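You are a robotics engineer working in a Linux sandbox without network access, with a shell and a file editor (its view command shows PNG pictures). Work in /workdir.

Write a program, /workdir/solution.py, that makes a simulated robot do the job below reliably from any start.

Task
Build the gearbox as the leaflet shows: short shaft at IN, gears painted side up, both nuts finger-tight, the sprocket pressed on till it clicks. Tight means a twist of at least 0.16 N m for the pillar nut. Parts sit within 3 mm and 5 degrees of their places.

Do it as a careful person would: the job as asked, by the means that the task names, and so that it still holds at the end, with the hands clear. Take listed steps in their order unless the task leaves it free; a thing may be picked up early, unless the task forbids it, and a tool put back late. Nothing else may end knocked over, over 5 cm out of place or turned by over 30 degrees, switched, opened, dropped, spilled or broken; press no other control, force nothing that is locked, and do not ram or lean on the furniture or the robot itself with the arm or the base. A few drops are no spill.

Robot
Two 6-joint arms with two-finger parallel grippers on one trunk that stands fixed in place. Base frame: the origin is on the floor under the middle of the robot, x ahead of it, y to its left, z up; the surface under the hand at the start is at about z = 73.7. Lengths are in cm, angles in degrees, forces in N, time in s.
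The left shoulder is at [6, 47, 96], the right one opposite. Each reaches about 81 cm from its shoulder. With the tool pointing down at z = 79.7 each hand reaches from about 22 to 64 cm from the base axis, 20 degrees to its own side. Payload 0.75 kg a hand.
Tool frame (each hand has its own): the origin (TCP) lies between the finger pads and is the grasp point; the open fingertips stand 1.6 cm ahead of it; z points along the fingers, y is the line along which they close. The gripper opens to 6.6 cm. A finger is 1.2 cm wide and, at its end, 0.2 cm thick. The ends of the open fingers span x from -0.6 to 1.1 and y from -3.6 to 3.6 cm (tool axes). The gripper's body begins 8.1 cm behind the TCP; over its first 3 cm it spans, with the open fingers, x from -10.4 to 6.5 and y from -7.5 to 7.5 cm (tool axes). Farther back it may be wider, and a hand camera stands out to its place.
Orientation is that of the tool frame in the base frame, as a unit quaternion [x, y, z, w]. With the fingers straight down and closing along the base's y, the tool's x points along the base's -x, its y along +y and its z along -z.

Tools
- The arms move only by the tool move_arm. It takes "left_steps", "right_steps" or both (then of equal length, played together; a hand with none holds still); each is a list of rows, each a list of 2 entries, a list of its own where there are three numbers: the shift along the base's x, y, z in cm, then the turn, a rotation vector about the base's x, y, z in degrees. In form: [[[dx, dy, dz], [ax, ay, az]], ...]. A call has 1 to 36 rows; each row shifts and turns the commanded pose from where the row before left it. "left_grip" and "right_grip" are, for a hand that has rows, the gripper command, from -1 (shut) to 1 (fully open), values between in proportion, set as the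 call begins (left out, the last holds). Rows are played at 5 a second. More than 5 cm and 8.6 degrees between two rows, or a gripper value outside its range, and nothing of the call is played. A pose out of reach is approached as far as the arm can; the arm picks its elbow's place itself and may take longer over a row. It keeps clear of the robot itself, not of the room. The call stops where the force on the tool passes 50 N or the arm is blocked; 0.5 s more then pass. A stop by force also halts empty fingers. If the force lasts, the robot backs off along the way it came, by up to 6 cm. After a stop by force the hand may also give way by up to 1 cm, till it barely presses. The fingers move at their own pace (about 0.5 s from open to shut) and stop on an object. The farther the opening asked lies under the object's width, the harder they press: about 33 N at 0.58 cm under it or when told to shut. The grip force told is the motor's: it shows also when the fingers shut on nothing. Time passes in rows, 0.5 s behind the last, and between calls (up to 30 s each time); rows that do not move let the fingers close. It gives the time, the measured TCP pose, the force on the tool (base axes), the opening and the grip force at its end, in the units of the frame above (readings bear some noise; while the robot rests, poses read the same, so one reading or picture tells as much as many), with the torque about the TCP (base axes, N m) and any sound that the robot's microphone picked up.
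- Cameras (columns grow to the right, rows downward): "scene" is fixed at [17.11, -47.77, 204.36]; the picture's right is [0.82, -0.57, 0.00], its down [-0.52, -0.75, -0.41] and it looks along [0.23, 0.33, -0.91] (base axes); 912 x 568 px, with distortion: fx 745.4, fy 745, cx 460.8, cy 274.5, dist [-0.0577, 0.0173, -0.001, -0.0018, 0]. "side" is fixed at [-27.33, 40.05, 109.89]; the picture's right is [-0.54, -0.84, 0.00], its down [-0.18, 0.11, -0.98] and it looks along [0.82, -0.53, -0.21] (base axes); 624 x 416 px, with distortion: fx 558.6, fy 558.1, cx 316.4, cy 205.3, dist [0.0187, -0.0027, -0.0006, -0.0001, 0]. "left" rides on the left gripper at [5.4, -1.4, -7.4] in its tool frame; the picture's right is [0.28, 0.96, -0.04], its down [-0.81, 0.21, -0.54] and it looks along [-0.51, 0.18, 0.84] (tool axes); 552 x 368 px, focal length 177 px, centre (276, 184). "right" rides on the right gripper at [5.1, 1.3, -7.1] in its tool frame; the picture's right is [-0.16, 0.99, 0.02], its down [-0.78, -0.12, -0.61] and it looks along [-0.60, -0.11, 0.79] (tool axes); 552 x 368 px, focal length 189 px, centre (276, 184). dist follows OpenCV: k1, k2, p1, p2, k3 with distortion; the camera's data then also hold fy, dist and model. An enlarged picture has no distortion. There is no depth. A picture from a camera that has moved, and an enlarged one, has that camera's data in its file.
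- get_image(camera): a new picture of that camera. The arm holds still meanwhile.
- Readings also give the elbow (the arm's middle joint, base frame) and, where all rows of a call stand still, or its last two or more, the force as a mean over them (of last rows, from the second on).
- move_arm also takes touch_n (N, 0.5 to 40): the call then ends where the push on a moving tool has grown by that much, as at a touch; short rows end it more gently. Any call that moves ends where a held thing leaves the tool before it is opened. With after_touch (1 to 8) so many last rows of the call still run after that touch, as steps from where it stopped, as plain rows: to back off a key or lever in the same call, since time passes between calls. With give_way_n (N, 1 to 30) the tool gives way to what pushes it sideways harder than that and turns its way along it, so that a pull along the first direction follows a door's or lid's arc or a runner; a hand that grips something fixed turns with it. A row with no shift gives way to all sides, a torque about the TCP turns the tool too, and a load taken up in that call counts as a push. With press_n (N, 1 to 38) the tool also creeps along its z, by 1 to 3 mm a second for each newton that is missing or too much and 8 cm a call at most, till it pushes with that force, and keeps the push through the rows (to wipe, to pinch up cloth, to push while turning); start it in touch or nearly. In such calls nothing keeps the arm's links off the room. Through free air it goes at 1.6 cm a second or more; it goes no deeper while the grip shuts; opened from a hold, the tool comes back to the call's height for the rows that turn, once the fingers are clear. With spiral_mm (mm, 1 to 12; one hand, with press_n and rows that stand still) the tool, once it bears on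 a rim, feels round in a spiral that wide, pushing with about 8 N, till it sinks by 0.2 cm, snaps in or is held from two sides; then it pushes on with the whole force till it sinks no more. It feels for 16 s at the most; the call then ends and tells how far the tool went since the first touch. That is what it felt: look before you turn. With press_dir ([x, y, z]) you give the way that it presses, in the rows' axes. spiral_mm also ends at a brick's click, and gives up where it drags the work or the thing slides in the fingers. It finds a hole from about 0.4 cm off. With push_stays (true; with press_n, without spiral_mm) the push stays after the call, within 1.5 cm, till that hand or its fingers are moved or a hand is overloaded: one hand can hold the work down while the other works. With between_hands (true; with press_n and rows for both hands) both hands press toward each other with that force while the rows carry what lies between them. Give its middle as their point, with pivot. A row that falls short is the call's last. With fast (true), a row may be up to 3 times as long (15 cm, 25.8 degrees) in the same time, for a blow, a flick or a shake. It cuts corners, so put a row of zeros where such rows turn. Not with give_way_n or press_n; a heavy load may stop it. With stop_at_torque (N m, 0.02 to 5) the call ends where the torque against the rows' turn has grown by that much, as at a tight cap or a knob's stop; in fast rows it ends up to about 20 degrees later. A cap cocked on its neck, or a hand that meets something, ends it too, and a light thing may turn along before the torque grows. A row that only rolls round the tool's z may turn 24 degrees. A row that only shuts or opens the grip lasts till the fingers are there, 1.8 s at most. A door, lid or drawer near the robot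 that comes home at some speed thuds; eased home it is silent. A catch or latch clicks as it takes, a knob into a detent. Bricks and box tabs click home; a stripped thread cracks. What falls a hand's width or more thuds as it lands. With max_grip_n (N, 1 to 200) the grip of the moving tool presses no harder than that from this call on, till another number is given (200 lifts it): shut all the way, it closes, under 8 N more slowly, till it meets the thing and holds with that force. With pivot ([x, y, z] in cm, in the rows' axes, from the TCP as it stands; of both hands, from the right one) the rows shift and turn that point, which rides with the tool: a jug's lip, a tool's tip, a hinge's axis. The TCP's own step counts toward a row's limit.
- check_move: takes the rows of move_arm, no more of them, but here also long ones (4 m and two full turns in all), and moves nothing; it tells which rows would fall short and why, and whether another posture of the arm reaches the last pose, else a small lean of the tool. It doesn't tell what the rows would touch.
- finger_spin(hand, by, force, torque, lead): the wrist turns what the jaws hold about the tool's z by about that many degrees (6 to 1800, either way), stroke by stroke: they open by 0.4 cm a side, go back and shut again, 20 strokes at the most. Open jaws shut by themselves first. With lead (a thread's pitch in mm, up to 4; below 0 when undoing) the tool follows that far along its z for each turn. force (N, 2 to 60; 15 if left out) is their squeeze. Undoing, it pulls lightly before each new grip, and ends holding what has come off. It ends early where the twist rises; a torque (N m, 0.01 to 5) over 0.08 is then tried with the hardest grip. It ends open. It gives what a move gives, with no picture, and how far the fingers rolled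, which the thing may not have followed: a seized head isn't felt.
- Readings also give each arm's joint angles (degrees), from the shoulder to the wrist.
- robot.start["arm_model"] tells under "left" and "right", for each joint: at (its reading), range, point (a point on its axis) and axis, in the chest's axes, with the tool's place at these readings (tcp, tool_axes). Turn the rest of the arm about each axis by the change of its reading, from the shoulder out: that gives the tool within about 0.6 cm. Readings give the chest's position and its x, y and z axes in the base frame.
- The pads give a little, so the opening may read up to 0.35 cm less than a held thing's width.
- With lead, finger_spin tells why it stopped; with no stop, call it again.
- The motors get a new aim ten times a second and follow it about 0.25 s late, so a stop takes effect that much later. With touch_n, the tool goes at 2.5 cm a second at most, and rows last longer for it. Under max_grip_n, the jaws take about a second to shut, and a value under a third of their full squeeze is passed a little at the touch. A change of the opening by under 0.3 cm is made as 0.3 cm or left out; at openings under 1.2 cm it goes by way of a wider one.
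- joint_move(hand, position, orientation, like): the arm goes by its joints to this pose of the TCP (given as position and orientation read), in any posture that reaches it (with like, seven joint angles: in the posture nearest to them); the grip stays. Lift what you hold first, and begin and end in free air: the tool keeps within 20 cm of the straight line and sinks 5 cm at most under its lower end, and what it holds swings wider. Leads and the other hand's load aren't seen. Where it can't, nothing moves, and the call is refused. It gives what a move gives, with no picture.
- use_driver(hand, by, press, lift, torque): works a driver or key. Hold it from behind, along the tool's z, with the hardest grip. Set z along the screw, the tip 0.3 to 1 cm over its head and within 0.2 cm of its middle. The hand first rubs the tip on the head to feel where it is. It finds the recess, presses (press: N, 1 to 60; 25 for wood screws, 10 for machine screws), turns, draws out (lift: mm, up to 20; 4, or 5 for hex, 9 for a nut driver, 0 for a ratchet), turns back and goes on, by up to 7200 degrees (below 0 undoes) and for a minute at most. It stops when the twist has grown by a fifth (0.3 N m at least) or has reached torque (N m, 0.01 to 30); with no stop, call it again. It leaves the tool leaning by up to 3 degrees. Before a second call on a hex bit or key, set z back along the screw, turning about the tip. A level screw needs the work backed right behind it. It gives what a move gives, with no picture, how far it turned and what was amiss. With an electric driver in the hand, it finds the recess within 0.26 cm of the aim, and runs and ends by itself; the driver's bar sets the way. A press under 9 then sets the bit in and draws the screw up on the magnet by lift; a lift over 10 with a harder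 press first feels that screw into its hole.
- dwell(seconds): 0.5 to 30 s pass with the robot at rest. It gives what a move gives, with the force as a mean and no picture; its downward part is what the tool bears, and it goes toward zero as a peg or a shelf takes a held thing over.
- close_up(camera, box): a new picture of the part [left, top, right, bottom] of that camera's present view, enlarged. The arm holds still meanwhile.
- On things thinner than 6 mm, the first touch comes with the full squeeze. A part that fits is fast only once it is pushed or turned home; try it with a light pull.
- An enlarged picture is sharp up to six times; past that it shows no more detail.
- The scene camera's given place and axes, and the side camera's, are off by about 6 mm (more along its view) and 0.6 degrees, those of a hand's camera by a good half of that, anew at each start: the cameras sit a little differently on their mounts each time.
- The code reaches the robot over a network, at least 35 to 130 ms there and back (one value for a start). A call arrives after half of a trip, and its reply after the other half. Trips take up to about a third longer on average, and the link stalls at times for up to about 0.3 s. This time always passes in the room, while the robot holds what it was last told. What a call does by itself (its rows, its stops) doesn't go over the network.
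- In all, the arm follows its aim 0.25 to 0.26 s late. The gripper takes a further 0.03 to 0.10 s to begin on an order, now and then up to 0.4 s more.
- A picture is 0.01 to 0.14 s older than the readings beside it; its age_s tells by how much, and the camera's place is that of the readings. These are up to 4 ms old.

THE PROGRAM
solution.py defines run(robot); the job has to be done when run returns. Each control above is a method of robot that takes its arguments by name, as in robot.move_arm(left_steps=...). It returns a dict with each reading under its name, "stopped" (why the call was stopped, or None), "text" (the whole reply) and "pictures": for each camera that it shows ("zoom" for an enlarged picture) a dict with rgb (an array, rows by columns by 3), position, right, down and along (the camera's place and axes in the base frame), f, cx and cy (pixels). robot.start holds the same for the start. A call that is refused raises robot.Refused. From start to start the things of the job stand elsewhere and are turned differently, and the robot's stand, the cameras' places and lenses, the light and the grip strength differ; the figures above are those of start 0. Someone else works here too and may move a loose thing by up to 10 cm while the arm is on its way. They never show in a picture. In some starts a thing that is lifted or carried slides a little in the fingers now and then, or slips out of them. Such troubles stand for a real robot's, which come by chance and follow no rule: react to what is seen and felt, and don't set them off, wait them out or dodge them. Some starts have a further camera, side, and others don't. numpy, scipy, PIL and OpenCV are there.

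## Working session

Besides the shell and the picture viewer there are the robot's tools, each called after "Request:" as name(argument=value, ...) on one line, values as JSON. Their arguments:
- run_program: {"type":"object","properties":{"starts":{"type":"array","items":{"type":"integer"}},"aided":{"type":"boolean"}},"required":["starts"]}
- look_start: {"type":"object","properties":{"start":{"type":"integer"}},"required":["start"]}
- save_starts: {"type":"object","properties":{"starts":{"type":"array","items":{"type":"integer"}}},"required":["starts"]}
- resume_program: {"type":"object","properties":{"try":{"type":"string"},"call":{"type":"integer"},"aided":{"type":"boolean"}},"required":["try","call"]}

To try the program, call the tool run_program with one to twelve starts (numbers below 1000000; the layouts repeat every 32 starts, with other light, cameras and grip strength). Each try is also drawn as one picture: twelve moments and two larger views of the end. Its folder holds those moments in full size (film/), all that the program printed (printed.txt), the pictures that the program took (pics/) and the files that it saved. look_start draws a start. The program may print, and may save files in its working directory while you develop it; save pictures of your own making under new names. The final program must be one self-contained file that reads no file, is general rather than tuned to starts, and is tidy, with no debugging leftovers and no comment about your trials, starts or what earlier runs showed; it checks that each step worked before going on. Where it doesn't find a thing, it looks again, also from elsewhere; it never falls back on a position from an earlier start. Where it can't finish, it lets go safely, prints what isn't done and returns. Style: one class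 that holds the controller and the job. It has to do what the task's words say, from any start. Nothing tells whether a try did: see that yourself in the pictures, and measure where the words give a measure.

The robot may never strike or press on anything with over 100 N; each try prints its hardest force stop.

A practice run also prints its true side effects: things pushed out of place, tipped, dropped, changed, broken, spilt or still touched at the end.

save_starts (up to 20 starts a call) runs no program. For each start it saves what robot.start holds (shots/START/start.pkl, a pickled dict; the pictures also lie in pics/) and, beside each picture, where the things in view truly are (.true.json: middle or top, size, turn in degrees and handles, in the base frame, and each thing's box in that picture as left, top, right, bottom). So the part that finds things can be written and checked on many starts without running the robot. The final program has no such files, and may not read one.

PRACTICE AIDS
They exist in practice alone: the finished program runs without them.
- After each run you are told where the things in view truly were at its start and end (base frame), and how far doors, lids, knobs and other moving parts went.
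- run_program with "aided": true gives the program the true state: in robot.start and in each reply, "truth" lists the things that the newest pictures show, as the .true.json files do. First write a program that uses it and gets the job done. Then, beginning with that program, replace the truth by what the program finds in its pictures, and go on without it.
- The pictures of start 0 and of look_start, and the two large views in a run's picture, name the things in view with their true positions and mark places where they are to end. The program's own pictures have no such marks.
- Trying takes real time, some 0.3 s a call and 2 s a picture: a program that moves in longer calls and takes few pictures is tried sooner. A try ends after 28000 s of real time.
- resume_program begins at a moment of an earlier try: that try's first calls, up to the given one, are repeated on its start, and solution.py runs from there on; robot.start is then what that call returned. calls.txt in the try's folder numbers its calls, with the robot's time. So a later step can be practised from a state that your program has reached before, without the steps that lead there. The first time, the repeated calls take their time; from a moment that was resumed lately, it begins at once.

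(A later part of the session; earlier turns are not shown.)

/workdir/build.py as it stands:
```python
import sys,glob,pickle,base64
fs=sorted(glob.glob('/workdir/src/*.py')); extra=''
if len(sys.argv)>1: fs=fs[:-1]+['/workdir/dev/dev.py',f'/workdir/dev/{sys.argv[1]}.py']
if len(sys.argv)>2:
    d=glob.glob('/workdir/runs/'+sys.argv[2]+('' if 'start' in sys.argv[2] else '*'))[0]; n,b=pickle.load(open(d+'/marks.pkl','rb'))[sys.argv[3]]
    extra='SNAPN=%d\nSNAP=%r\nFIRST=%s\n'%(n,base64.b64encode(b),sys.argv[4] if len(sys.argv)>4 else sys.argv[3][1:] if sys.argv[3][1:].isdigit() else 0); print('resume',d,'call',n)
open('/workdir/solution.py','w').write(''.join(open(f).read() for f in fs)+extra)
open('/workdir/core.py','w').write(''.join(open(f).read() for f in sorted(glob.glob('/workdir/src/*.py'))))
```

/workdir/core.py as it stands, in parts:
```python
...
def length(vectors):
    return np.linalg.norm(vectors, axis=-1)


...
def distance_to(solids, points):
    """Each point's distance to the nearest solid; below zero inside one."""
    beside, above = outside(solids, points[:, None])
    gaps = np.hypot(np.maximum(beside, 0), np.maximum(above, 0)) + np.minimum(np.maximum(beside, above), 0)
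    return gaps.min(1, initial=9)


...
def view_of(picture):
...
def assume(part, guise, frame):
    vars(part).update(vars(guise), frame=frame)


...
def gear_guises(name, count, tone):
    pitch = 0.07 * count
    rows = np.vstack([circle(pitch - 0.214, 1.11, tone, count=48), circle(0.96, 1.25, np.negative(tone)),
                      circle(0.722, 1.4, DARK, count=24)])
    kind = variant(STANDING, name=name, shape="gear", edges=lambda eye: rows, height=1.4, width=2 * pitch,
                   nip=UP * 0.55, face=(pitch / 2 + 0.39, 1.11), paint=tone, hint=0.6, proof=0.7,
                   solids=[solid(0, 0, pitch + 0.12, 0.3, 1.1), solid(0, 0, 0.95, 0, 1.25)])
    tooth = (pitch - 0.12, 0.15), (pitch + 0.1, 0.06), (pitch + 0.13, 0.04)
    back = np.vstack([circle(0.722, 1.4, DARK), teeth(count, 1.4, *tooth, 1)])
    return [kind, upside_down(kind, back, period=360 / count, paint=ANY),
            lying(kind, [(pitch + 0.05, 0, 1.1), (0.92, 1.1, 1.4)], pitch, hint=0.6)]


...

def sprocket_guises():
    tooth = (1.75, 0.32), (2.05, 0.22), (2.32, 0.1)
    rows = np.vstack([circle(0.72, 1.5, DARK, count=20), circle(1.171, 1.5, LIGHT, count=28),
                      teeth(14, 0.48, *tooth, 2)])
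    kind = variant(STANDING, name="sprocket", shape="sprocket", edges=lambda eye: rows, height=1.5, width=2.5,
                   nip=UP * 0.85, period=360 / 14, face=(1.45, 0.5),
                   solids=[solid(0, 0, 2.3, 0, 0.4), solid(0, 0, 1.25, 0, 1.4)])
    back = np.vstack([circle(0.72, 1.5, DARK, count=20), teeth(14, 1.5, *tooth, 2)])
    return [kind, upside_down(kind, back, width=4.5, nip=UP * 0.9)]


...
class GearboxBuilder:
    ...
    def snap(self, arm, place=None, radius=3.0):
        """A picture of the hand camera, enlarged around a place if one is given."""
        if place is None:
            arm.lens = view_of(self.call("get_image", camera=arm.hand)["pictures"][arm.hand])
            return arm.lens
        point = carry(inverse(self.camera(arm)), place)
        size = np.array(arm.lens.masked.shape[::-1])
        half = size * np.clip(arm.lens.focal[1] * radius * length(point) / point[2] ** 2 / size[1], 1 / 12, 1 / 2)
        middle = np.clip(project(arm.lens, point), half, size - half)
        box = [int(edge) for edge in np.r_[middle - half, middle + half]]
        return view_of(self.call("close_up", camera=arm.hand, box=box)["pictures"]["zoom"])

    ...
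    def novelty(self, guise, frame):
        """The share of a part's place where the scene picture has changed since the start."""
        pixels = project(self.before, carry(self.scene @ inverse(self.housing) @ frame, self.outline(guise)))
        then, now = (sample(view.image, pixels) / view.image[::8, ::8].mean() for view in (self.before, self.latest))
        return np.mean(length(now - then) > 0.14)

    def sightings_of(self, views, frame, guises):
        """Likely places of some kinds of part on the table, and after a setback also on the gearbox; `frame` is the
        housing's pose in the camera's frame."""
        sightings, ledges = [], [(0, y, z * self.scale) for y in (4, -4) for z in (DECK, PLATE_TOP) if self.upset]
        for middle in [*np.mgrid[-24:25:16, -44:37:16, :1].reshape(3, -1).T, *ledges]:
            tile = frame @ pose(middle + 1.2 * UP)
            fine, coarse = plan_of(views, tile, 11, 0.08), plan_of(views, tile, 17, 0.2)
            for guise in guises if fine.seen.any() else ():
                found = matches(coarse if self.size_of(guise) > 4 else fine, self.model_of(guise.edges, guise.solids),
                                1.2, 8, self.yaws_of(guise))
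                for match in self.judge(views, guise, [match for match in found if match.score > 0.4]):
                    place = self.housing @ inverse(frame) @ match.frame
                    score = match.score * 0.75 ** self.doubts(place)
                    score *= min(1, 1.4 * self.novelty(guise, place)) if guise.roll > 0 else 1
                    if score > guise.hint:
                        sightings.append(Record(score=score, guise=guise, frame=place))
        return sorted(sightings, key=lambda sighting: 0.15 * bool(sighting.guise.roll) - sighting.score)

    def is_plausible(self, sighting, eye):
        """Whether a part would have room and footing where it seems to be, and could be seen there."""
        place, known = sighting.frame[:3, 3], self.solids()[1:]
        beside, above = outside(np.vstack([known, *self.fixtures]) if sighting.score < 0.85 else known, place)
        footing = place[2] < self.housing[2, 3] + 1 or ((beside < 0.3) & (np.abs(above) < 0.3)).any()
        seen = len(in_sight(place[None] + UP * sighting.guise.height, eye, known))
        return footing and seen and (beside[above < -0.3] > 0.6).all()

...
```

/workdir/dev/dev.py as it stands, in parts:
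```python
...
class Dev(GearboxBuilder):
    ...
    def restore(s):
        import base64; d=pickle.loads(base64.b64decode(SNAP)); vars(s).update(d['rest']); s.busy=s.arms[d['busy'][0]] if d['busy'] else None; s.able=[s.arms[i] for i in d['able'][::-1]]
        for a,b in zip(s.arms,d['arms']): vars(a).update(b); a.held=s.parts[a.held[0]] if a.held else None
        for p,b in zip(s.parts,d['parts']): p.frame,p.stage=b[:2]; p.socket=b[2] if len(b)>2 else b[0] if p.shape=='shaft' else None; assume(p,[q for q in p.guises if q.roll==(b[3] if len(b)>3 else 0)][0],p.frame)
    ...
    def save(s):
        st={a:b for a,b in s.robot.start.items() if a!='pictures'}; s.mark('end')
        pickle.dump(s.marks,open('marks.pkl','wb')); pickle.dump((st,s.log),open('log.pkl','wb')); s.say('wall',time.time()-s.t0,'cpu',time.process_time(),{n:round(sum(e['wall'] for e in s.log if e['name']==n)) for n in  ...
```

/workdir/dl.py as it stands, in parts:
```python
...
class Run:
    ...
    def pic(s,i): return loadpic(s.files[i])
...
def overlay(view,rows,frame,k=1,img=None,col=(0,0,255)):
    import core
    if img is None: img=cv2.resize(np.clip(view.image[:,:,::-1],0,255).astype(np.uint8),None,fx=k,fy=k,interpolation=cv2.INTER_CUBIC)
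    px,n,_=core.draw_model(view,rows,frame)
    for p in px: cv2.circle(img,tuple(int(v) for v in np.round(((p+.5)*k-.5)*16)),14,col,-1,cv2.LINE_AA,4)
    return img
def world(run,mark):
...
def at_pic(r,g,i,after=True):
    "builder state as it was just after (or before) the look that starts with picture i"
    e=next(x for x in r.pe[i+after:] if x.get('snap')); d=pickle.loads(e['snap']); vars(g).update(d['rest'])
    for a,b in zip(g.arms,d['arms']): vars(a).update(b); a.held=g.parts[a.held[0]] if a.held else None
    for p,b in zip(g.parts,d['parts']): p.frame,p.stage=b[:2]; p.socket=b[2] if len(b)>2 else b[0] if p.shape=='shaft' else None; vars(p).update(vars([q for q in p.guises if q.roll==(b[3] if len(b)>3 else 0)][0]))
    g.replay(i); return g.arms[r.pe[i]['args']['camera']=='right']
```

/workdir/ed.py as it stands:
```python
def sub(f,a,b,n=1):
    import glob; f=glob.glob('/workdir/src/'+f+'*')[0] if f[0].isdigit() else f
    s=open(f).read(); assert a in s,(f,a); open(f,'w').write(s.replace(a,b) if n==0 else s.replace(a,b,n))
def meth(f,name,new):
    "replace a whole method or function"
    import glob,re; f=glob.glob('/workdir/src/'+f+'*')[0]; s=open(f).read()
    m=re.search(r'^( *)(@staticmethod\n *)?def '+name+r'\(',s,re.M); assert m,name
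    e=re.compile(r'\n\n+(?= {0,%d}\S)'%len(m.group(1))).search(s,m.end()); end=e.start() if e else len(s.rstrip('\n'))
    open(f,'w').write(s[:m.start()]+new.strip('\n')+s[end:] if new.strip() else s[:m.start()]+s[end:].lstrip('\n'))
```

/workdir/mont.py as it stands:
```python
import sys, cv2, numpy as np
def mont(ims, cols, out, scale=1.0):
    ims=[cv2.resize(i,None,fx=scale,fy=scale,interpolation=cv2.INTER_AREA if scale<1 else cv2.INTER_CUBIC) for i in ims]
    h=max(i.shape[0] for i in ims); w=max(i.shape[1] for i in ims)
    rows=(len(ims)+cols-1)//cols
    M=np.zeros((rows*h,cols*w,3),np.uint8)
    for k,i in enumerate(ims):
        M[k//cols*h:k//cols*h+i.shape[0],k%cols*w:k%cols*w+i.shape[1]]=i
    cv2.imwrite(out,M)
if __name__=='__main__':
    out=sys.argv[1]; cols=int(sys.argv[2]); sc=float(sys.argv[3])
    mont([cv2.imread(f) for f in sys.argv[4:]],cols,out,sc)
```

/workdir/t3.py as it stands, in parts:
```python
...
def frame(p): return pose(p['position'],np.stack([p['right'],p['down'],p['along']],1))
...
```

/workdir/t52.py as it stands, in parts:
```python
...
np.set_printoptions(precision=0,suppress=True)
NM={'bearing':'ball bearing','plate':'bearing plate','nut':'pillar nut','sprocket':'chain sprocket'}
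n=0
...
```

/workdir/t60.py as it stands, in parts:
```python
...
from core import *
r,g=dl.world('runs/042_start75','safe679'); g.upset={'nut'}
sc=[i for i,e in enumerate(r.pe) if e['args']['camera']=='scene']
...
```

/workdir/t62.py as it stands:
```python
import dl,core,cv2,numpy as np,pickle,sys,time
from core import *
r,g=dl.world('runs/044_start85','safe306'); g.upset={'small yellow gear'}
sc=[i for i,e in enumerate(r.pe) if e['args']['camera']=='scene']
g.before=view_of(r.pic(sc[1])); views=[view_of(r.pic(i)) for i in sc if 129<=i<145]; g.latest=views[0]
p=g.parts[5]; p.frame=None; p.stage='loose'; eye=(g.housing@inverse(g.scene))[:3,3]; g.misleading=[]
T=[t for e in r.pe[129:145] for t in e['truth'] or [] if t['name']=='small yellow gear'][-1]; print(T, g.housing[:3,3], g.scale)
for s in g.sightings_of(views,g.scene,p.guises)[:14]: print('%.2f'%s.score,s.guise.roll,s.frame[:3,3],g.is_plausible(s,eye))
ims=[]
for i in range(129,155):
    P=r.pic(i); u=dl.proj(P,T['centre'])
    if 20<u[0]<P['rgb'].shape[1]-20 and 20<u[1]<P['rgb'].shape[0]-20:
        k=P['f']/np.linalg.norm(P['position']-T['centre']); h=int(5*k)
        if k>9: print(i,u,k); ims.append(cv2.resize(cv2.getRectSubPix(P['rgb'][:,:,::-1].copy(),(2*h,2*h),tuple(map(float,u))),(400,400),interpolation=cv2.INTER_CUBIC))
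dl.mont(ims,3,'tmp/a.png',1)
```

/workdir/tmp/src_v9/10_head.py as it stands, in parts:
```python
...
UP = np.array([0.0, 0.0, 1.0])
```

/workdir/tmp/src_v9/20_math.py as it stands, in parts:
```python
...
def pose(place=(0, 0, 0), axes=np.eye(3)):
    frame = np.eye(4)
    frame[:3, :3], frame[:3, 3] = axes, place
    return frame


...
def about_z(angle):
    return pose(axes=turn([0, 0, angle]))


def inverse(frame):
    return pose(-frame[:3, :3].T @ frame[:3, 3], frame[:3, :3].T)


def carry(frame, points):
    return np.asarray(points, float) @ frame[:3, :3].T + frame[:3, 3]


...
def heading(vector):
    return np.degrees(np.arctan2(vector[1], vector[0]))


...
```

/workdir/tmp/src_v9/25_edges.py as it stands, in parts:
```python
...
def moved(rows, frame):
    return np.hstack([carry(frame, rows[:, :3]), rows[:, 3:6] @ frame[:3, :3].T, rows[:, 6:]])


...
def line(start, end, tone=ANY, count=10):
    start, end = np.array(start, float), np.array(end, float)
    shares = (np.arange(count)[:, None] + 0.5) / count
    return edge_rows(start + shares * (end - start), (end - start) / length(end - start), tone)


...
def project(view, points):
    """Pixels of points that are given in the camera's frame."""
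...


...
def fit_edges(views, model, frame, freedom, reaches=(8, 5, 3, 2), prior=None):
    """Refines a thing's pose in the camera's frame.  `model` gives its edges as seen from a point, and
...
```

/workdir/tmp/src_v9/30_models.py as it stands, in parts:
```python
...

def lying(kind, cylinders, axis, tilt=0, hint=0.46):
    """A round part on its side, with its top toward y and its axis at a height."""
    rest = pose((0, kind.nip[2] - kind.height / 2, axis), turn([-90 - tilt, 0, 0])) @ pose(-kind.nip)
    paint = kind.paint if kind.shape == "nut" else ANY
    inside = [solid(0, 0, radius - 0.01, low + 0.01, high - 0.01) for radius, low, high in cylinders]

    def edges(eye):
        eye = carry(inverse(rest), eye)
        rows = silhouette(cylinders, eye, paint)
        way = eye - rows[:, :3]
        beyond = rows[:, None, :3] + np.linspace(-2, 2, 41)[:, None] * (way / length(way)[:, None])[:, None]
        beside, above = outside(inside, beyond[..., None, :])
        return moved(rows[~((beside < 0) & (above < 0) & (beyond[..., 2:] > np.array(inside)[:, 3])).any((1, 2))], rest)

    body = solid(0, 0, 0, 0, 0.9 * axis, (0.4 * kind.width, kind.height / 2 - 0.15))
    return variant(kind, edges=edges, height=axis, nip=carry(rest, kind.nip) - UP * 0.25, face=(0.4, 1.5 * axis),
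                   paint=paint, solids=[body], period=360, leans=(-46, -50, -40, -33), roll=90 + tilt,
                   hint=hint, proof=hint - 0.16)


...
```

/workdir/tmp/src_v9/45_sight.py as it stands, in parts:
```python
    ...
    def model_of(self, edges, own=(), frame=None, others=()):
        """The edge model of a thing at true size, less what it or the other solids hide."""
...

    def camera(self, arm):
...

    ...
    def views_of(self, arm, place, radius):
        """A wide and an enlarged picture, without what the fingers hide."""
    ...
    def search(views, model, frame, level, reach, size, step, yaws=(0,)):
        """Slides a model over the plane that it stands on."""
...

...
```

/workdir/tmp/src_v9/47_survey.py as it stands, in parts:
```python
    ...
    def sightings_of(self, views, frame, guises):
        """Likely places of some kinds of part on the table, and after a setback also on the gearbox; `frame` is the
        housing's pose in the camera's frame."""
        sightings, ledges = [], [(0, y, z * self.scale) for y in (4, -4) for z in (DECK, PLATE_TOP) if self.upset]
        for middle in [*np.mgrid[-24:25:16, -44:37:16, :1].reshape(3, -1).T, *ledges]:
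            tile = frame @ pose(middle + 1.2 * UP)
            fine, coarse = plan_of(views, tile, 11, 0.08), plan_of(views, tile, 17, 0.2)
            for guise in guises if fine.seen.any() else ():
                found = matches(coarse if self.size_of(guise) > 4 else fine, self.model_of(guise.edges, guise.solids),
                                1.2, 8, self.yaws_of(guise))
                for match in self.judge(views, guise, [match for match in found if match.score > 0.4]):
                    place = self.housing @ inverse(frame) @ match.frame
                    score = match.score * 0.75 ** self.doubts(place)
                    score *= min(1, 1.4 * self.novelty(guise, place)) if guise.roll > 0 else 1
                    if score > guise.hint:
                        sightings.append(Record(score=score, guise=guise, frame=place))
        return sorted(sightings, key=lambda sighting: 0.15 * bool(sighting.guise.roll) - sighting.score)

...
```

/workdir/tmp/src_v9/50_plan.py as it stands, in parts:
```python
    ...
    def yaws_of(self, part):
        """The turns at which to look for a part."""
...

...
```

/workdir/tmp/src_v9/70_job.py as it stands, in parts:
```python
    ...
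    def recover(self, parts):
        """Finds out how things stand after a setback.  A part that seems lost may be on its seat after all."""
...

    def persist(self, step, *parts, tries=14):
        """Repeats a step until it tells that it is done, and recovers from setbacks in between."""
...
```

View /workdir/tmp/a.png

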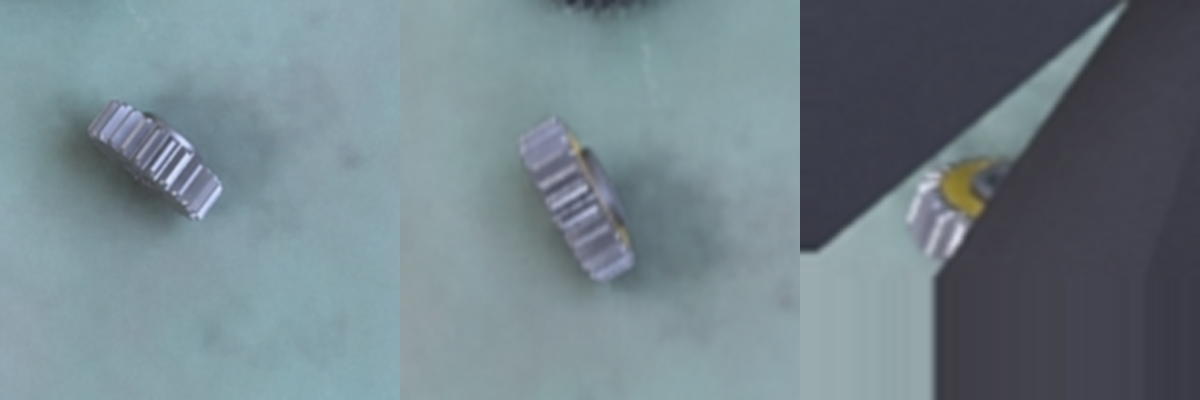

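```bash
cd /workdir && grep -h "spot.*gear 90\|found.*gear 90" runs/0[2-4]*/out.txt | awk '{print}' | cut -c1-110 | head -60; grep -l "gear.* t90\|gear.* t89" runs/0[2-4]*/out.txt
```

```text
289 p145 spot small blue gear 90 0.53 0.45 40 [34.64 19.07 73.81] [0.07 0.28 0.02]
332 p159 spot large blue gear 90 0.43 0.41 41 [47.38  7.36 73.03] [ 0.24  0.44 -0.1 ]
333 p157 spot large blue gear 90 0.16 0.29 38 [ 44.08 -26.56  73.26] [0.17 0.19 0.01]
240 p117 spot large red gear 90 0.40 0.38 34 [33.4   7.01 73.63] [-0.07  0.28  0.04]
222 p117 spot large yellow gear 90 0.46 0.41 37 [ 45.19 -38.19  74.2 ] [ 0.34 -0.37 -0.02]
309 p153 spot large yellow gear 90 0.34 0.36 42 [45.31 15.06 73.58] [-0.15  0.66 -0.07]
328 p159 spot large yellow gear 90 0.42 0.38 34 [39.55 15.72 77.11] [-1.98 -1.68 -0.33]
331 p161 spot large yellow gear 90 0.24 0.19 42 [39.42 14.01 77.04] [-0.13 -1.71 -0.07]
350 p176 found large yellow gear 90 0.51 TRUE [-1.1  2.7 -0.4] y-89 t0
353 p178 spot large yellow gear 90 0.43 0.29 41 [39.52 16.55 73.72] [-0.17  2.42  0.08]
376 p186 spot large yellow gear 90 0.44 0.40 42 [34.4  -2.01 73.58] [ 0.47 -0.26 -0.06]
271 p139 spot large red gear 90 0.30 0.17 42 [36.7  17.99 73.52] [0.5  0.63 0.04]
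293 p145 spot large red gear 90 0.36 0.21 34 [ 35.82 -13.26  77.38] [0.2  2.31 0.11]
313 p161 spot large red gear 90 0.43 0.31 39 [ 34.46 -14.19  73.36] [ 0.55 -0.33 -0.11]
413 p208 spot small yellow gear 90 0.35 0.24 41 [ 40.45 -21.35  73.52] [ 0.7  -0.29  0.04]
434 p214 spot small yellow gear 90 0.24 0.47 38 [35.27  0.11 77.32] [ 1.57 -2.19  0.04]
455 p230 spot small yellow gear 90 0.54 0.33 36 [34.51 -0.96 73.5 ] [ 0.48 -0.2   0.02]
271 p133 spot small red gear 90 0.41 0.31 36 [ 43.11 -16.7   73.82] [ 0.21 -0.56 -0.07]
291 p139 spot small red gear 90 0.51 0.37 38 [ 27.24 -13.88  77.68] [ 2.53 -0.93 -0.01]
294 p141 spot small red gear 90 0.49 0.31 39 [ 27.83 -13.48  77.64] [ 0.59  0.4  -0.04]
316 p165 spot large yellow gear 90 0.28 0.18 34 [ 39.17 -26.16  74.14] [-0.32 -0.2  -0.  ]
336 p171 spot large yellow gear 90 0.34 0.28 43 [26.44 -4.74 77.99] [-1.82 -1.41  0.04]
357 p189 spot large yellow gear 90 0.46 0.34 41 [29.75 -5.17 74.19] [ 0.57 -0.22  0.03]
271 p151 spot large red gear 90 0.32 0.31 42 [ 43.74 -23.28  73.99] [-0.14 -0.32 -0.03]
290 p157 spot large red gear 90 0.35 0.27 30 [ 37.21 -17.82  77.85] [0.27 2.46 0.03]
312 p176 spot large red gear 90 0.42 0.38 39 [ 36.04 -19.07  73.88] [ 0.62 -0.34 -0.13]
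340 p199 spot large red gear 90 0.49 0.32 37 [ 42.91 -14.76  74.05] [2.15 2.08 0.03]
451 p249 spot small yellow gear 90 0.39 0.26 39 [35.46  5.65 74.  ] [-1.84  1.19 -0.03]
474 p255 spot small yellow gear 90 0.48 0.40 42 [ 35.81 -16.46  77.81] [-1.08  0.85 -0.03]
477 p257 spot small yellow gear 90 0.49 0.33 42 [ 35.79 -16.4   77.86] [-0.02  0.06  0.05]
507 p276 spot small yellow gear 90 0.51 0.44 36 [ 35.16 -15.56  74.09] [ 0.37 -0.05  0.01]
166 p92 spot small red gear 90 0.40 0.33 39 [34.27 19.11 73.77] [ 0.58  0.13 -0.08]
187 p98 spot small red gear 90 0.51 0.30 40 [32.26 -3.94 77.62] [ 1.13  1.23 -0.02]
207 p114 spot small red gear 90 0.57 0.38 39 [31.95 -3.4  73.87] [ 0.47 -0.22  0.02]
317 p159 found large yellow gear 90 0.65 TRUE [12.7  1.1 -0.8] y14 t180
320 p161 spot large yellow gear 90 0.24 0.34 38 [ 25.7  -23.33  73.89] [-0.75  1.76 -0.  ]
339 p177 spot large yellow gear 90 0.32 0.24 34 [ 38.29 -23.86  73.87] [ 0.07  0.19 -0.02]
363 p183 spot large yellow gear 90 0.46 0.27 30 [35.08 12.82 77.67] [-0.02 -2.62 -0.02]
383 p199 spot large yellow gear 90 0.49 0.41 39 [35.53 13.86 73.82] [ 0.64  0.33 -0.07]
259 p131 spot small yellow gear 90 0.61 0.49 37 [ 31.08 -12.32  73.14] [ 0.28 -0.04 -0.04]
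365 p185 spot large blue gear 90 0.45 0.34 38 [ 49.88 -12.75  74.66] [-0.05 -0.01 -0.17]
309 p153 spot large blue gear 90 0.47 0.43 42 [39.51 -6.96 74.56] [ 0.44 -0.15  0.03]
220 p111 spot large red gear 90 0.30 0.35 34 [ 35.93 -13.75  73.88] [ 0.11  0.2  -0.02]
244 p117 spot large red gear 90 0.46 0.36 42 [37.34 -2.26 73.89] [-3.14 -1.83 -0.01]
325 p161 spot small yellow gear 90 0.52 0.45 38 [ 47.24 -29.64  73.93] [ 0.23  0.03 -0.  ]
223 p115 spot large yellow gear 90 0.27 0.18 34 [38.01 24.64 74.22] [ 2.52 -1.6   0.01]
208 p115 spot large yellow gear 90 0.48 0.38 34 [ 42.31 -14.43  73.87] [0.54 0.09 0.  ]
230 p123 spot large yellow gear 90 0.34 0.22 37 [23.25  2.89 73.87] [-2.65 -0.32 -0.  ]
222 p117 spot large yellow gear 90 0.35 0.29 34 [62.37 -8.   73.15] [ 2.95  0.16 -0.  ]
177 p94 found large red gear 90 0.58 TRUE [29.7 24.9 -0.7] y46 t0
180 p96 spot large red gear 90 0.44 0.22 27 [28.32 12.27 73.85] [-2.13 -1.01 -0.  ]
207 p115 found large red gear 90 0.51 TRUE [36.  30.  -0.7] y46 t0
211 p117 spot large red gear 90 0.49 0.23 43 [27.92  7.03 73.85] [ 3.84 -1.13  0.  ]
243 p138 found large red gear 90 0.47 TRUE [29.6 31.4 -0.7] y46 t0
246 p140 spot large red gear 90 0.53 0.44 27 [28.41  6.9  73.86] [-2.07  0.11 -0.  ]
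251 p142 spot large red gear 90 0.52 0.45 31 [28.24  6.79 73.86] [-0.16 -0.11 -0.  ]
254 p144 spot large red gear 90 0.41 0.41 27 [28.32  6.83 73.82] [ 0.08  0.05 -0.04]
311 p178 found large red gear 90 0.54 TRUE [29.7 24.8 -0.7] y46 t0
314 p180 spot large red gear 90 0.44 0.37 27 [28.42 12.52 73.85] [-1.97 -0.84 -0.  ]
319 p182 spot large red gear 90 0.43 0.28 25 [27.7  13.91 73.85] [-0.72  1.39 -0.  ]
runs/044_start85/out.txt
```

```bash
cd /workdir && python3 - <<'E'
from ed import *
sub('30','''def lying(kind, cylinders, axis, tilt=0, hint=0.46):
    """A round part on its side, with its top toward y and its axis at a height."""''','''def ridges(radius, low, high, eye):
    """Lines across the side of a toothed rim that faces the eye."""
    ridge = line((radius, 0, low + 0.1), (radius, 0, high - 0.1), count=2)
    return np.vstack([moved(ridge, about_z(heading(eye) + angle)) for angle in range(-55, 56, 5)])


def lying(kind, cylinders, axis, tilt=0, hint=0.46):
    """A round part on its side, with its top toward y and its axis at a height."""''')
sub('30','''        return moved(rows[~((beside < 0) & (above < 0) & (beyond[..., 2:] > np.array(inside)[:, 3])).any((1, 2))], rest)
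''','''        rows = rows[~((beside < 0) & (above < 0) & (beyond[..., 2:] > np.array(inside)[:, 3])).any((1, 2))]
        return moved(np.vstack([rows, ridges(*cylinders[0], eye)]) if kind.shape == "gear" else rows, rest)
''')
E
python3 build.py full; cat >> t62.py <<'E'
gu=p.guises[2]; ims=[]
for i in (151,153):
    arm=dl.at_pic(r,g,i,False); views=g.views_of(arm,np.array(T['centre']),8); fr=inverse(g.camera(arm))@pose((39.1,-15,73.03))
    for guise in p.guises:
        model=g.model_of(guise.edges,guise.solids)
        b=g.search(views,model,fr,guise.height*g.scale,3,3,0.05,g.yaws_of(guise))[0]
        fit=fit_edges(views[1:],model,b.frame,[1,1,.01,.001,.001,5],(5,4,3,2)); F=g.camera(arm)@fit.frame
        print(i,guise.roll,b.score,fit.support,fit.count,F[:3,3],heading(F[:3,1]))
    im=dl.overlay(views[1],model(inverse(fit.frame)[:3,3]),fit.frame,5); u=project(views[1],carry(fit.frame,UP*1.6))*5
    ims.append(cv2.getRectSubPix(im,(500,500),tuple(map(float,u))))
dl.mont(ims,2,'tmp/a.png',1)
E
python3 t62.py
```

```text
{'name': 'small yellow gear', 'centre': [39.1, -15.0, 74.7], 'size': [3.2, 3.2, 1.3], 'yaw': -61.0, 'tilt': 90, 'foot_top_z': [72.7, 76.7]} [51.46  4.54 73.03] 0.9560550529753392
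0.53 -118 [ 64.83 -16.95  73.03] False
140 [320.06 201.04] 22.15741008044436
152 [202.52 117.  ] 12.677081035849774
154 [ 48.88 346.23] 10.734211642825821
151 0 0.07893501 0.1574074074074074 108 [ 38.94 -14.45  73.03] 90.00000000000006
151 -118 0.17285234 0.3055555555555556 108 [ 38.94 -14.45  73.03] 90.23824022107523
151 90 0.46620932 0.5411764705882353 85 [ 39.51 -14.86  73.03] 30.7321433192189
153 0 4.9400897e-09 0.0 0 [ 42.05 -18.    73.03] 89.99999999999999
153 -118 3.6222464e-05 0.0 0 [ 42.   -18.    73.03] 97.49999999999997
153 90 0.00013741196 0.0 0 [ 42.1  -18.    73.03] 61.32193558459647
```

View /workdir/tmp/a.png

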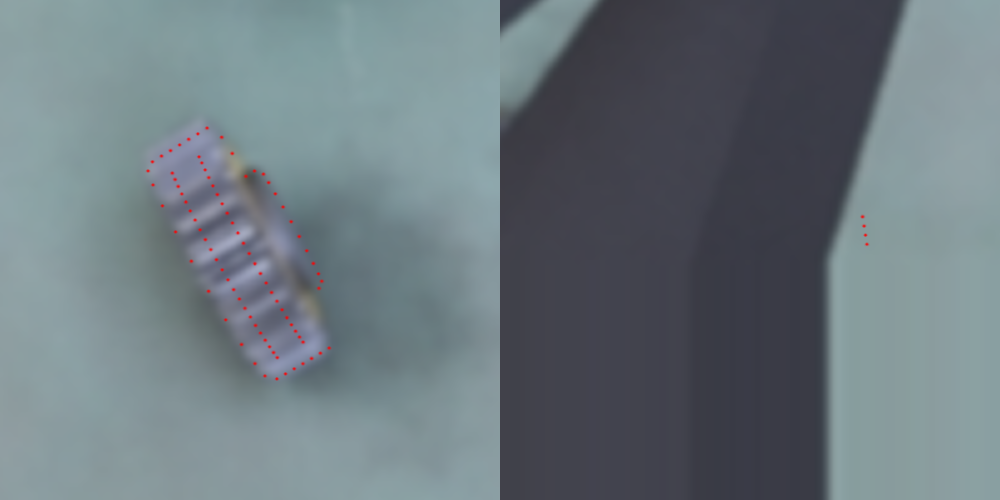

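```bash
cd /workdir && python3 - <<'E'
from ed import *
sub('30','''lying(kind, [(pitch + 0.05, 0, 1.1), (0.92, 1.1, 1.4)], pitch, hint=0.6)]''','''lying(kind, [(pitch + 0.1, 0, 1.1), (0.92, 1.1, 1.4)], pitch + 0.05)]''')
sub('47','''        footing = place[2] < self.housing[2, 3] + 1 or ((beside < 0.3) & (np.abs(above) < 0.3)).any()
''','''        ledges = known[known[:, [2, 5]].max(1) > 0.9]
        footing = place[2] < self.housing[2, 3] + 1 or distance_to(ledges, place[None])[0] < 0.3
''')
E
python3 build.py full; cat > t63.py <<'E'
import dl,core,cv2,numpy as np,pickle,sys,time,glob,re
from core import *
NM={'bearing':'ball bearing','plate':'bearing plate','nut':'pillar nut','sprocket':'chain sprocket'}
src=open('core.py').read().replace('if match.score > 0.4]','if match.score > 0.28]').replace('if score > guise.hint','if score > 0.28'); exec(src,core.__dict__)
ds=['runs/044_start85','runs/044_start81','runs/042_start75']+sorted(glob.glob('runs/04[04]_*'))
for d in list(dict.fromkeys(ds))[int(sys.argv[1])::2]:
    try: r,g=dl.world(d,'p0')
    except Exception as e: continue
    sc=[i for i,e in enumerate(r.pe) if e['args']['camera']=='scene']
    firsts=[i for i in sc if r.pe[i]['name']=='get_image' and i>40 and i+1 in sc]
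    if not firsts: continue
    i0=firsts[0] if '75' not in d else [i for i in firsts if i>=289][0]; n=i0
    while n+1 in sc: n+=1
    dl.at_pic(r,g,i0,False); g.before=view_of(r.pic(sc[1])); views=[view_of(r.pic(i)) for i in range(i0,n+1)]; g.latest=views[0]
    T=[t for e in r.pe[i0:n+1] for t in e['truth'] or []]
    loose=[p for p in g.parts if p.stage=='loose']; g.misleading=[]; eye=(g.housing@inverse(g.scene))[:3,3]
    for p in loose: p.frame=None
    gs={(q.name,q.roll):q for p in loose for q in p.guises if p.name in g.upset or not q.roll and q.shape!='shaft'}
    gs[('x',0)]=g.parts[5].guises[2]
    out=[]
    for s in g.sightings_of(views,g.scene,list({id(v):v for v in gs.values()}.values())):
        if not g.is_plausible(s,eye): continue
        t=min([t for t in T if t['name']==NM.get(s.guise.name,s.guise.name)],key=lambda t:length(np.array(t['centre'][:2])-s.frame[:2,3]),default=None)
        p=next((p for p in loose if p.name==s.guise.name and p.frame is None),None)
        ok=t and length(np.array(t['centre'][:2])-s.frame[:2,3])<1.3 and p
        if ok: assume(p,s.guise,s.frame)
        if s.guise.roll or s.frame[2,3]>g.housing[2,3]+1: out.append('%s%s/%d z%.0f %.2f n%.1f'%('TRUE ' if ok else '',s.guise.name[:10],s.guise.roll,s.frame[2,3]-g.housing[2,3],s.score,g.novelty(s.guise,s.frame)))
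    print(d,g.upset,out[:7],flush=True)
E
(python3 t63.py 0 > tmp/o0 2>&1 & python3 t63.py 1 > tmp/o1 2>&1; wait); cat tmp/o0 tmp/o1
```

```text
runs/044_start85 {'small yellow gear'} ['TRUE small yell/90 z0 0.59 n0.9', 'sprocket/0 z3 0.34 n0.7', 'sprocket/0 z3 0.34 n0.7']
runs/042_start75 {'small yellow gear', 'long shaft', 'nut'} ['TRUE nut/93 z9 0.85 n1.0', 'small yell/90 z9 0.60 n1.0', 'small yell/90 z9 0.59 n0.9', 'sprocket/0 z9 0.31 n0.8', 'sprocket/0 z9 0.31 n0.8', 'sprocket/0 z9 0.29 n0.9', 'sprocket/0 z9 0.29 n0.9']
runs/040_start66 {'small red gear'} ['plate/0 z3 0.30 n0.2', 'plate/0 z3 0.29 n0.2', 'plate/0 z3 0.29 n0.2', 'plate/0 z3 0.29 n0.2', 'plate/0 z3 0.29 n0.2', 'plate/0 z3 0.29 n0.2', 'small red /-118 z0 0.33 n0.0']
runs/040_start78 {'short shaft'} ['small yell/0 z3 0.70 n0.0', 'small yell/0 z3 0.69 n0.0', 'small yell/0 z3 0.69 n0.0', 'small yell/0 z3 0.69 n0.0', 'short shaf/0 z3 0.38 n0.0', 'plate/0 z3 0.31 n0.0', 'plate/0 z3 0.31 n0.0']
runs/044_start86 {'small red gear'} ['small red /90 z3 0.54 n0.9', 'plate/0 z3 0.34 n0.4', 'plate/0 z3 0.34 n0.4', 'small yell/90 z3 0.49 n0.9', 'plate/0 z3 0.33 n0.3', 'plate/0 z3 0.33 n0.3', 'small yell/90 z3 0.48 n0.8']
runs/044_start81 {'bearing'} ['TRUE bearing/90 z0 0.59 n0.9', 'sprocket/0 z3 0.31 n0.8', 'sprocket/0 z3 0.31 n0.7', 'bearing/90 z0 0.40 n0.6', 'bearing/90 z0 0.37 n0.6', 'small yell/90 z0 0.30 n0.5', 'bearing/90 z0 0.28 n0.4']
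runs/040_start24 {'plate'} ['small yell/90 z0 0.28 n0.9']
runs/040_start67 {'small blue gear'} ['sprocket/0 z3 0.32 n0.6', 'sprocket/0 z3 0.32 n0.7', 'sprocket/0 z3 0.32 n0.7', 'sprocket/0 z3 0.31 n0.7', 'small yell/90 z3 0.37 n0.5', 'small blue/90 z3 0.36 n0.5']
runs/040_start70 {'large blue gear'} ['sprocket/0 z3 0.33 n0.6', 'sprocket/0 z3 0.32 n0.7', 'small yell/90 z3 0.40 n0.6', 'large blue/90 z3 0.39 n0.5', 'large blue/90 z3 0.38 n0.5', 'large blue/-118 z3 0.34 n0.7', 'large blue/-118 z-0 0.28 n0.0']
runs/040_start74 {'small blue gear'} ['small blue/90 z3 0.37 n0.5', 'small blue/-118 z0 0.33 n0.0']
runs/044_start92 {'bearing'} ['sprocket/0 z3 0.30 n0.7', 'sprocket/0 z3 0.30 n0.7', 'small yell/90 z3 0.37 n0.6', 'small yell/90 z3 0.37 n0.5']
```

```bash
cd /workdir && python3 - <<'E'
from ed import *
sub('47','''                    score *= min(1, 1.4 * self.novelty(guise, place)) if guise.roll > 0 else 1
                    if score > guise.hint:
''','''                    score *= min(1, 1.4 * self.novelty(guise, place)) if guise.roll > 0 or middle[2] else 1
                    if score > 0.7 and guise.name in self.upset or score > guise.hint and not middle[2]:
''')
E
cat > dev/cock2.py <<'E'
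def run(robot):
    x=Dev(robot)
    try:
        x.restore(); x.novelty=lambda g,f:0.3 if f[2,3]>x.housing[2,3]+1 else 0.7; b=x.parts[FIRST]
        x.recover([b]); x.persist(x.install,b,tries=5)
    except Exception: traceback.print_exc()
    x.save()
E
python3 build.py cock2 044_start85 safe248 5
```

```text
resume /workdir/runs/044_start85 call 248
```

Request:
resume_program(try="044_start85", call=248, aided=true)

```text
start 85: the program ran to its end; ended at 664 s after 104 calls; force stops 0; side effects: none; picture: runs/045_start85/film.png
truly, at the start (base frame, cm): short shaft middle [54.1, 21.3, 77.6], turned -75.0 degrees; long shaft middle [52.7, 26.5, 78.3], turned -75.0 degrees; small red gear middle [30.1, 4.8, 73.8], turned -169.0 degrees; large red gear middle [44.6, 20.5, 73.8], turned 48.0 degrees; large yellow gear middle [53.4, -11.9, 73.8], turned 137.0 degrees; small yellow gear middle [40.3, -14.4, 73.8], turned -86.0 degrees; small blue gear middle [27.0, 19.8, 73.8], turned 15.0 degrees; large blue gear middle [38.9, -7.6, 73.8], turned -72.0 degrees; ball bearing middle [46.1, 26.1, 73.8], turned 153.0 degrees; ball bearing middle [57.7, 9.3, 73.8], turned 85.0 degrees; bearing plate middle [37.2, 6.7, 73.7], turned -80.0 degrees; pillar nut middle [64.2, -9.8, 73.8], turned 1.0 degrees; pillar nut middle [52.1, -25.3, 73.8], turned 146.0 degrees; chain sprocket middle [64.4, -17.5, 73.9], turned 4.0 degrees; oil pipe middle [46.7, -37.8, 76.4], turned -75.0 degrees; tappet bucket middle [53.2, -31.0, 74.4], turned -87.0 degrees
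truly, at the end (base frame, cm): short shaft middle [50.8, 6.1, 78.1], turned -77.0 degrees; long shaft middle [51.8, 2.3, 78.9], turned -64.0 degrees; small red gear middle [50.8, 6.2, 77.2], turned -104.0 degrees; large red gear middle [51.7, 2.3, 77.2], turned 73.0 degrees; large yellow gear middle [50.8, 6.2, 78.5], turned -138.0 degrees; small yellow gear middle [51.8, 2.3, 78.5], turned 146.0 degrees; small blue gear middle [27.0, 19.8, 73.8], turned 15.0 degrees; large blue gear middle [38.9, -7.6, 73.8], turned -72.0 degrees; ball bearing middle [46.1, 26.1, 73.8], turned 153.0 degrees; ball bearing middle [57.7, 9.3, 73.8], turned 85.0 degrees; bearing plate middle [37.2, 6.7, 73.7], turned -80.0 degrees; pillar nut middle [64.2, -9.8, 73.8], turned 1.0 degrees; pillar nut middle [52.1, -25.3, 73.8], turned 146.0 degrees; chain sprocket middle [64.4, -17.5, 73.9], turned 4.0 degrees; gearbox leaflet middle [77.9, 6.3, 86.9], turned -68.0 degrees; oil pipe middle [46.7, -37.8, 76.4], turned -75.0 degrees
```

```bash
cd /workdir && grep -v " housing \| learn \|travel" runs/045_start85/out.txt | cut -c1-170 | tail -32; python3 build.py cock2 044_start81 safe509 9
```

```text
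280 p23 found plate 0 0.95 TRUE [-0.2 -0.   0.1] y-80 t0
280 p23 found small blue gear 0 0.94 TRUE [-0.1 -0.   0.1] y15 t0
280 p23 found sprocket 0 0.79 TRUE [-0.3 -0.6  0.1] y4 t0
280 p23 found small yellow gear 90 0.57 TRUE [-0.6 -0.3  0.8] y-61 t90
290 p29 found nut 0 0.77 TRUE [-0.2 -0.5  0.1] y1 t0
295 p31 found nut 0 0.93 TRUE [-0.5 -0.4  0.1] y146 t0
295 p31 MARK p5 t=557
298 p33 spot small yellow gear 0 0.06 0.13 108 [ 39.24 -14.83  73.07] [-0.44 -0.11  0.02]
298 p33 spot small yellow gear -118 0.22 0.21 108 [ 39.23 -14.82  73.  ] [-0.45 -0.1  -0.05]
298 p33 spot small yellow gear 90 0.59 0.67 97 [ 39.54 -14.74  73.04] [-0.15 -0.02  0.  ]
298 p33 relay small yellow gear right 17 0 6.8 [33.11 -0.42 73.05]
301 p35 spot small yellow gear 90 0.68 0.51 70 [ 39.54 -14.64  73.04] [0.  0.1 0. ]
301 p35 refine 4.66 17 [0.   0.   1.48] 0.80
304 p37 spot small yellow gear 90 0.63 0.44 62 [ 39.32 -14.55  72.75] [-0.22  0.1  -0.29]
311 p37 at grasp [ 0.07 -0.    0.22] [-0.43 -0.62  0.09  0.25  0.66 -0.04]
312 p37 gripped 3.04 3.21
323 p39 spot small yellow gear 0 0.05 0.09 108 [33.42 -0.25 73.03] [ 0.31  0.17 -0.02]
323 p39 spot small yellow gear -118 0.19 0.17 108 [32.95 -0.29 73.04] [-0.16  0.13 -0.01]
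323 p39 spot small yellow gear 90 0.70 0.45 86 [33.3  -0.43 73.06] [ 0.19 -0.   -0.  ]
323 p39 ===== small yellow gear left -50 3.3
327 p41 spot small yellow gear 90 0.65 0.45 85 [33.15 -0.36 73.06] [-0.15  0.06 -0.  ]
327 p41 refine 1.57 -50 [ 0.   -0.15  1.48] 1.20
334 p41 at grasp [ 0.09  0.03 -0.09] [-0.07  0.   -0.2  -0.44 -0.38  0.43]
335 p41 gripped 3.04 3.21
342 p43 hold 0.95 0.94 195 [-0.22 -0.   -0.  ] [0.   0.02 0.  ] [0.  0.4 0. ] TRUE [-0.2 -0.3  0.2] y145 t1
345 p45 hold 0.97 0.97 195 [-0. -0.  0.] [-0.    0.01 -0.  ] [-0.    0.29 -0.  ] TRUE [-0.2 -0.3  0.1] y145 t0
345 p45 lined [-0.01  0.03  0.47] [ 0.07  0.35 -0.02]
346 p45 entered [ 0.05  0.05 -1.05] TRUE [-0.2 -0.4  0.2] y146 t1
347 p45 down [-0.    0.08 -0.02]
352 p47 seen small yellow gear 0.95 86 [ 0.03 -0.   -0.06] TRUE [-0.2 -0.3  0.2] y146 t0
352 p47 MARK end t=663
352 p47 wall 200.36 cpu 58.41 {'move_arm': 120, 'get_image': 6, 'close_up': 14, 'joint_move': 1}
resume /workdir/runs/044_start81 call 509
```

Request:
resume_program(try="044_start81", call=509, aided=true)

```text
start 81: the program ran to its end; ended at 1310 s after 206 calls; force stops 2, the hardest at 56 N; side effects: cam shaft was pushed out of place; gear bearing1 was dropped, not set down; picture: runs/046_start81/film.png
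truly, at the start (base frame, cm): short shaft middle [56.3, 34.4, 78.1], turned -84.0 degrees; long shaft middle [56.9, 28.8, 78.9], turned -84.0 degrees; small red gear middle [58.8, -0.4, 74.2], turned -142.0 degrees; large red gear middle [33.6, 6.1, 74.2], turned 167.0 degrees; large yellow gear middle [60.4, 10.7, 74.2], turned -109.0 degrees; small yellow gear middle [44.9, -14.3, 74.2], turned -4.0 degrees; small blue gear middle [61.1, 35.5, 74.2], turned 162.0 degrees; large blue gear middle [43.4, -1.1, 74.2], turned -46.0 degrees; ball bearing middle [50.3, 33.4, 74.1], turned 63.0 degrees; ball bearing middle [48.9, -19.1, 74.1], turned 38.0 degrees; bearing plate middle [40.0, 13.3, 74.1], turned -74.0 degrees; pillar nut middle [36.6, 26.3, 74.2], turned 147.0 degrees; pillar nut middle [49.4, 24.8, 74.2], turned -37.0 degrees; chain sprocket middle [46.0, 30.3, 74.2], turned 51.0 degrees; oil pipe middle [41.3, -28.6, 77.1], turned -84.0 degrees; tappet bucket middle [52.6, -24.9, 74.7], turned -103.0 degrees
truly, at the end (base frame, cm): short shaft middle [51.5, 14.5, 78.7], turned -89.0 degrees; long shaft middle [52.0, 10.4, 79.5], turned -93.0 degrees; small red gear middle [51.5, 14.5, 77.7], turned -56.0 degrees; large red gear middle [52.0, 10.4, 77.7], turned -138.0 degrees; large yellow gear middle [51.5, 14.5, 79.1], turned -142.0 degrees; small yellow gear middle [52.0, 10.3, 79.1], turned 160.0 degrees; small blue gear middle [51.5, 14.5, 80.5], turned 67.0 degrees; large blue gear middle [52.0, 10.4, 80.5], turned -46.0 degrees; ball bearing middle [51.5, 14.5, 81.8], turned 43.0 degrees; ball bearing middle [37.7, 0.6, 74.9], turned -103.0 degrees; bearing plate middle [40.0, 13.3, 74.1], turned -74.0 degrees; pillar nut middle [36.6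, 26.3, 74.2], turned 147.0 degrees; pillar nut middle [49.4, 24.8, 74.2], turned -37.0 degrees; chain sprocket middle [46.0, 30.3, 74.2], turned 51.0 degrees; camshaft middle [42.5, -47.7, 76.7], turned -84.0 degrees; tappet bucket middle [49.2, -35.0, 74.7], turned -73.0 degrees
Traceback (most recent call last):
  File "solution.py", line 1957, in run
    x.recover([b]); x.persist(x.install,b,tries=5)
                    ~~~~~~~~~^^^^^^^^^^^^^^^^^^^^^
  File "solution.py", line 1845, in persist
    raise Setback(trouble or "a part won't go home")
RuntimeError: a part won't go home
```

```bash
cd /workdir && grep -v " housing \| learn \|travel" runs/046_start81/out.txt | cut -c1-150 | head -70
```

```text
512 p3 MARK safe512 t=828
518 p5 seen bearing 0.17 117 [ 0.31 -0.2   0.96] TRUE [-0.8  4.5 -1.1] y43 t3
520 p7 jammed bearing 0.17 132 [-36.81 -10.12  -0.12] [ 0.11 -0.26  2.84]
539 p22 found plate 0 0.93 TRUE [ 0.   0.1 -0.1] y-74 t0
539 p22 found nut 0 0.89 TRUE [-0.   0.2 -0.1] y147 t0
539 p22 found nut 0 0.89 TRUE [-0.   0.3 -0.1] y-37 t0
539 p22 found sprocket 0 0.62 TRUE [-0.1  0.3 -0.2] y51 t0
539 p22 found bearing 90 0.70 TRUE [-3.3 26.3  0.6] y-103 t90
539 p22 MARK p9 t=854
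542 p24 spot bearing 0 0.22 0.16 132 [ 43.55 -28.    73.51] [ 2.59 -2.35 -0.12]
542 p24 spot bearing 90 0.37 0.59 34 [ 40.52 -28.62  73.64] [-0.44 -2.97  0.  ]
542 p24 SETBACK the bearing is not where it was
542 p24 MARK safe542 t=893
548 p26 seen bearing 0.14 108 [-0.06  0.2  -0.14] TRUE [-0.4  4.1  0. ] y43 t3
550 p28 jammed bearing 0.17 132 [37.01  0.06  0.01] [0.06 0.28 2.93]
568 p43 found plate 0 0.93 TRUE [ 0.   0.1 -0.1] y-74 t0
568 p43 found nut 0 0.89 TRUE [-0.   0.3 -0.1] y-37 t0
568 p43 found nut 0 0.89 TRUE [-0.   0.2 -0.1] y147 t0
568 p43 found sprocket 0 0.62 TRUE [-0.1  0.3 -0.2] y51 t0
568 p43 found bearing 90 0.65 TRUE [-3.9 32.2  0.6] y-103 t90
571 p45 spot bearing 0 0.23 0.17 132 [ 43.82 -28.4   73.66] [2.2  3.21 0.02]
571 p45 spot bearing 90 0.63 0.56 36 [ 39.04 -29.6   73.64] [-2.58  2.02  0.  ]
571 p45 relay bearing right 17 0 15.6 [33.53  4.2  73.64]
574 p47 spot bearing 90 0.47 0.39 36 [ 39.17 -28.17  73.64] [0.13 1.43 0.  ]
574 p47 refine 9.36 21 [0.   0.   1.15] 0.80
575 p47 REPLY stopped in row 7 (right hand): the force on the tool passed its limit at 54 N (the readings are from after the stop); the commanded pose
575 p47 SETBACK stopped in row 7 (right hand): the force on the tool passed its limit at 54 N (the readings are from after the stop); the commanded po
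575 p47 MARK safe575 t=979
583 p49 seen bearing 0.17 119 [-0.26  0.08  1.51] TRUE [-0.2  4.3 -1.6] y43 t3
585 p51 jammed bearing 0.16 132 [-38.42  -5.31   0.19] [ 0.04 -0.14  3.24]
603 p66 found plate 0 0.93 TRUE [ 0.   0.1 -0.1] y-74 t0
603 p66 found nut 0 0.89 TRUE [-0.   0.2 -0.1] y147 t0
603 p66 found nut 0 0.89 TRUE [-0.   0.3 -0.1] y-37 t0
603 p66 found sprocket 0 0.62 TRUE [-0.1  0.3 -0.2] y51 t0
603 p66 found bearing 90 0.70 TRUE [-3.9 32.2  0.6] y-103 t90
606 p68 spot bearing 0 0.23 0.12 132 [ 43.58 -28.79  73.61] [ 1.96  2.82 -0.03]
606 p68 spot bearing 90 0.55 0.39 36 [ 38.95 -29.47  73.63] [-2.67  2.14 -0.  ]
606 p68 relay bearing right 10 0 17.8 [33.53  4.2  73.63]
609 p70 spot bearing 90 0.58 0.53 36 [ 38.39 -29.51  73.63] [-0.56 -0.04 -0.  ]
609 p70 refine 10.43 7 [0.   0.   1.15] 0.80
612 p72 spot bearing 90 0.58 0.22 36 [ 38.57 -29.56  73.43] [ 0.17 -0.04 -0.21]
613 p72 REPLY stopped in row 2 (right hand): the force on the tool passed its limit at 56 N (the readings are from after the stop); the commanded pose
613 p72 SETBACK stopped in row 2 (right hand): the force on the tool passed its limit at 56 N (the readings are from after the stop); the commanded po
613 p72 MARK safe613 t=1071
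622 p74 seen bearing 0.17 119 [ 0.26 -0.03  1.52] TRUE [-0.7  4.3 -1.6] y43 t3
624 p76 jammed bearing 0.17 132 [-35.4   -5.49   0.14] [-0.06 -0.17  3.03]
642 p91 found plate 0 0.93 TRUE [ 0.   0.1 -0.1] y-74 t0
642 p91 found nut 0 0.89 TRUE [-0.   0.2 -0.1] y147 t0
642 p91 found nut 0 0.89 TRUE [-0.   0.3 -0.1] y-37 t0
642 p91 found sprocket 0 0.62 TRUE [-0.1  0.3 -0.2] y51 t0
642 p91 found bearing 90 0.70 TRUE [-3.9 32.2  0.6] y-103 t90
645 p93 spot bearing 0 0.25 0.14 132 [ 39.1  -29.33  73.6 ] [-2.52  2.29 -0.03]
645 p93 spot bearing 90 0.59 0.33 36 [ 40.58 -30.95  73.63] [-1.04  0.67 -0.  ]
645 p93 relay bearing right 24 0 19.7 [33.53  4.19 73.63]
649 p95 spot bearing 90 0.50 0.33 36 [ 39.01 -29.14  73.63] [-1.57  1.8   0.  ]
649 p95 refine 10.51 23 [0.   0.   1.15] 0.80
652 p97 spot bearing 90 0.47 0.41 34 [ 39.   -29.15  73.62] [-0.01 -0.01 -0.01]
654 p97 at grasp [-0.1   0.02 -0.09] [ 0.01 -0.07  0.08  0.16 -0.06 -0.05]
655 p97 gripped 0.00 2.78
655 p97 SETBACK the fingers missed the bearing
655 p97 MARK safe655 t=1173
663 p99 seen bearing 0.17 119 [-0.23  0.17  1.61] TRUE [-0.2  4.2 -1.7] y43 t3
665 p101 jammed bearing 0.17 132 [-40.46  -0.84   0.3 ] [-0.06 -0.22  3.08]
683 p116 found plate 0 0.93 TRUE [ 0.   0.1 -0.1] y-74 t0
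683 p116 found nut 0 0.89 TRUE [-0.   0.2 -0.1] y147 t0
683 p116 found nut 0 0.89 TRUE [-0.   0.3 -0.1] y-37 t0
683 p116 found sprocket 0 0.62 TRUE [-0.1  0.3 -0.2] y51 t0
683 p116 found bearing 90 0.61 TRUE [-4.5 40.4  0.6] y-103 t90
687 p118 spot bearing 0 0.27 0.13 132 [ 41.36 -41.47  73.73] [-0.85 -1.63  0.1 ]
687 p118 spot bearing 90 0.70 0.47 36 [ 41.46 -41.13  73.63] [-0.75 -1.28  0.  ]
```

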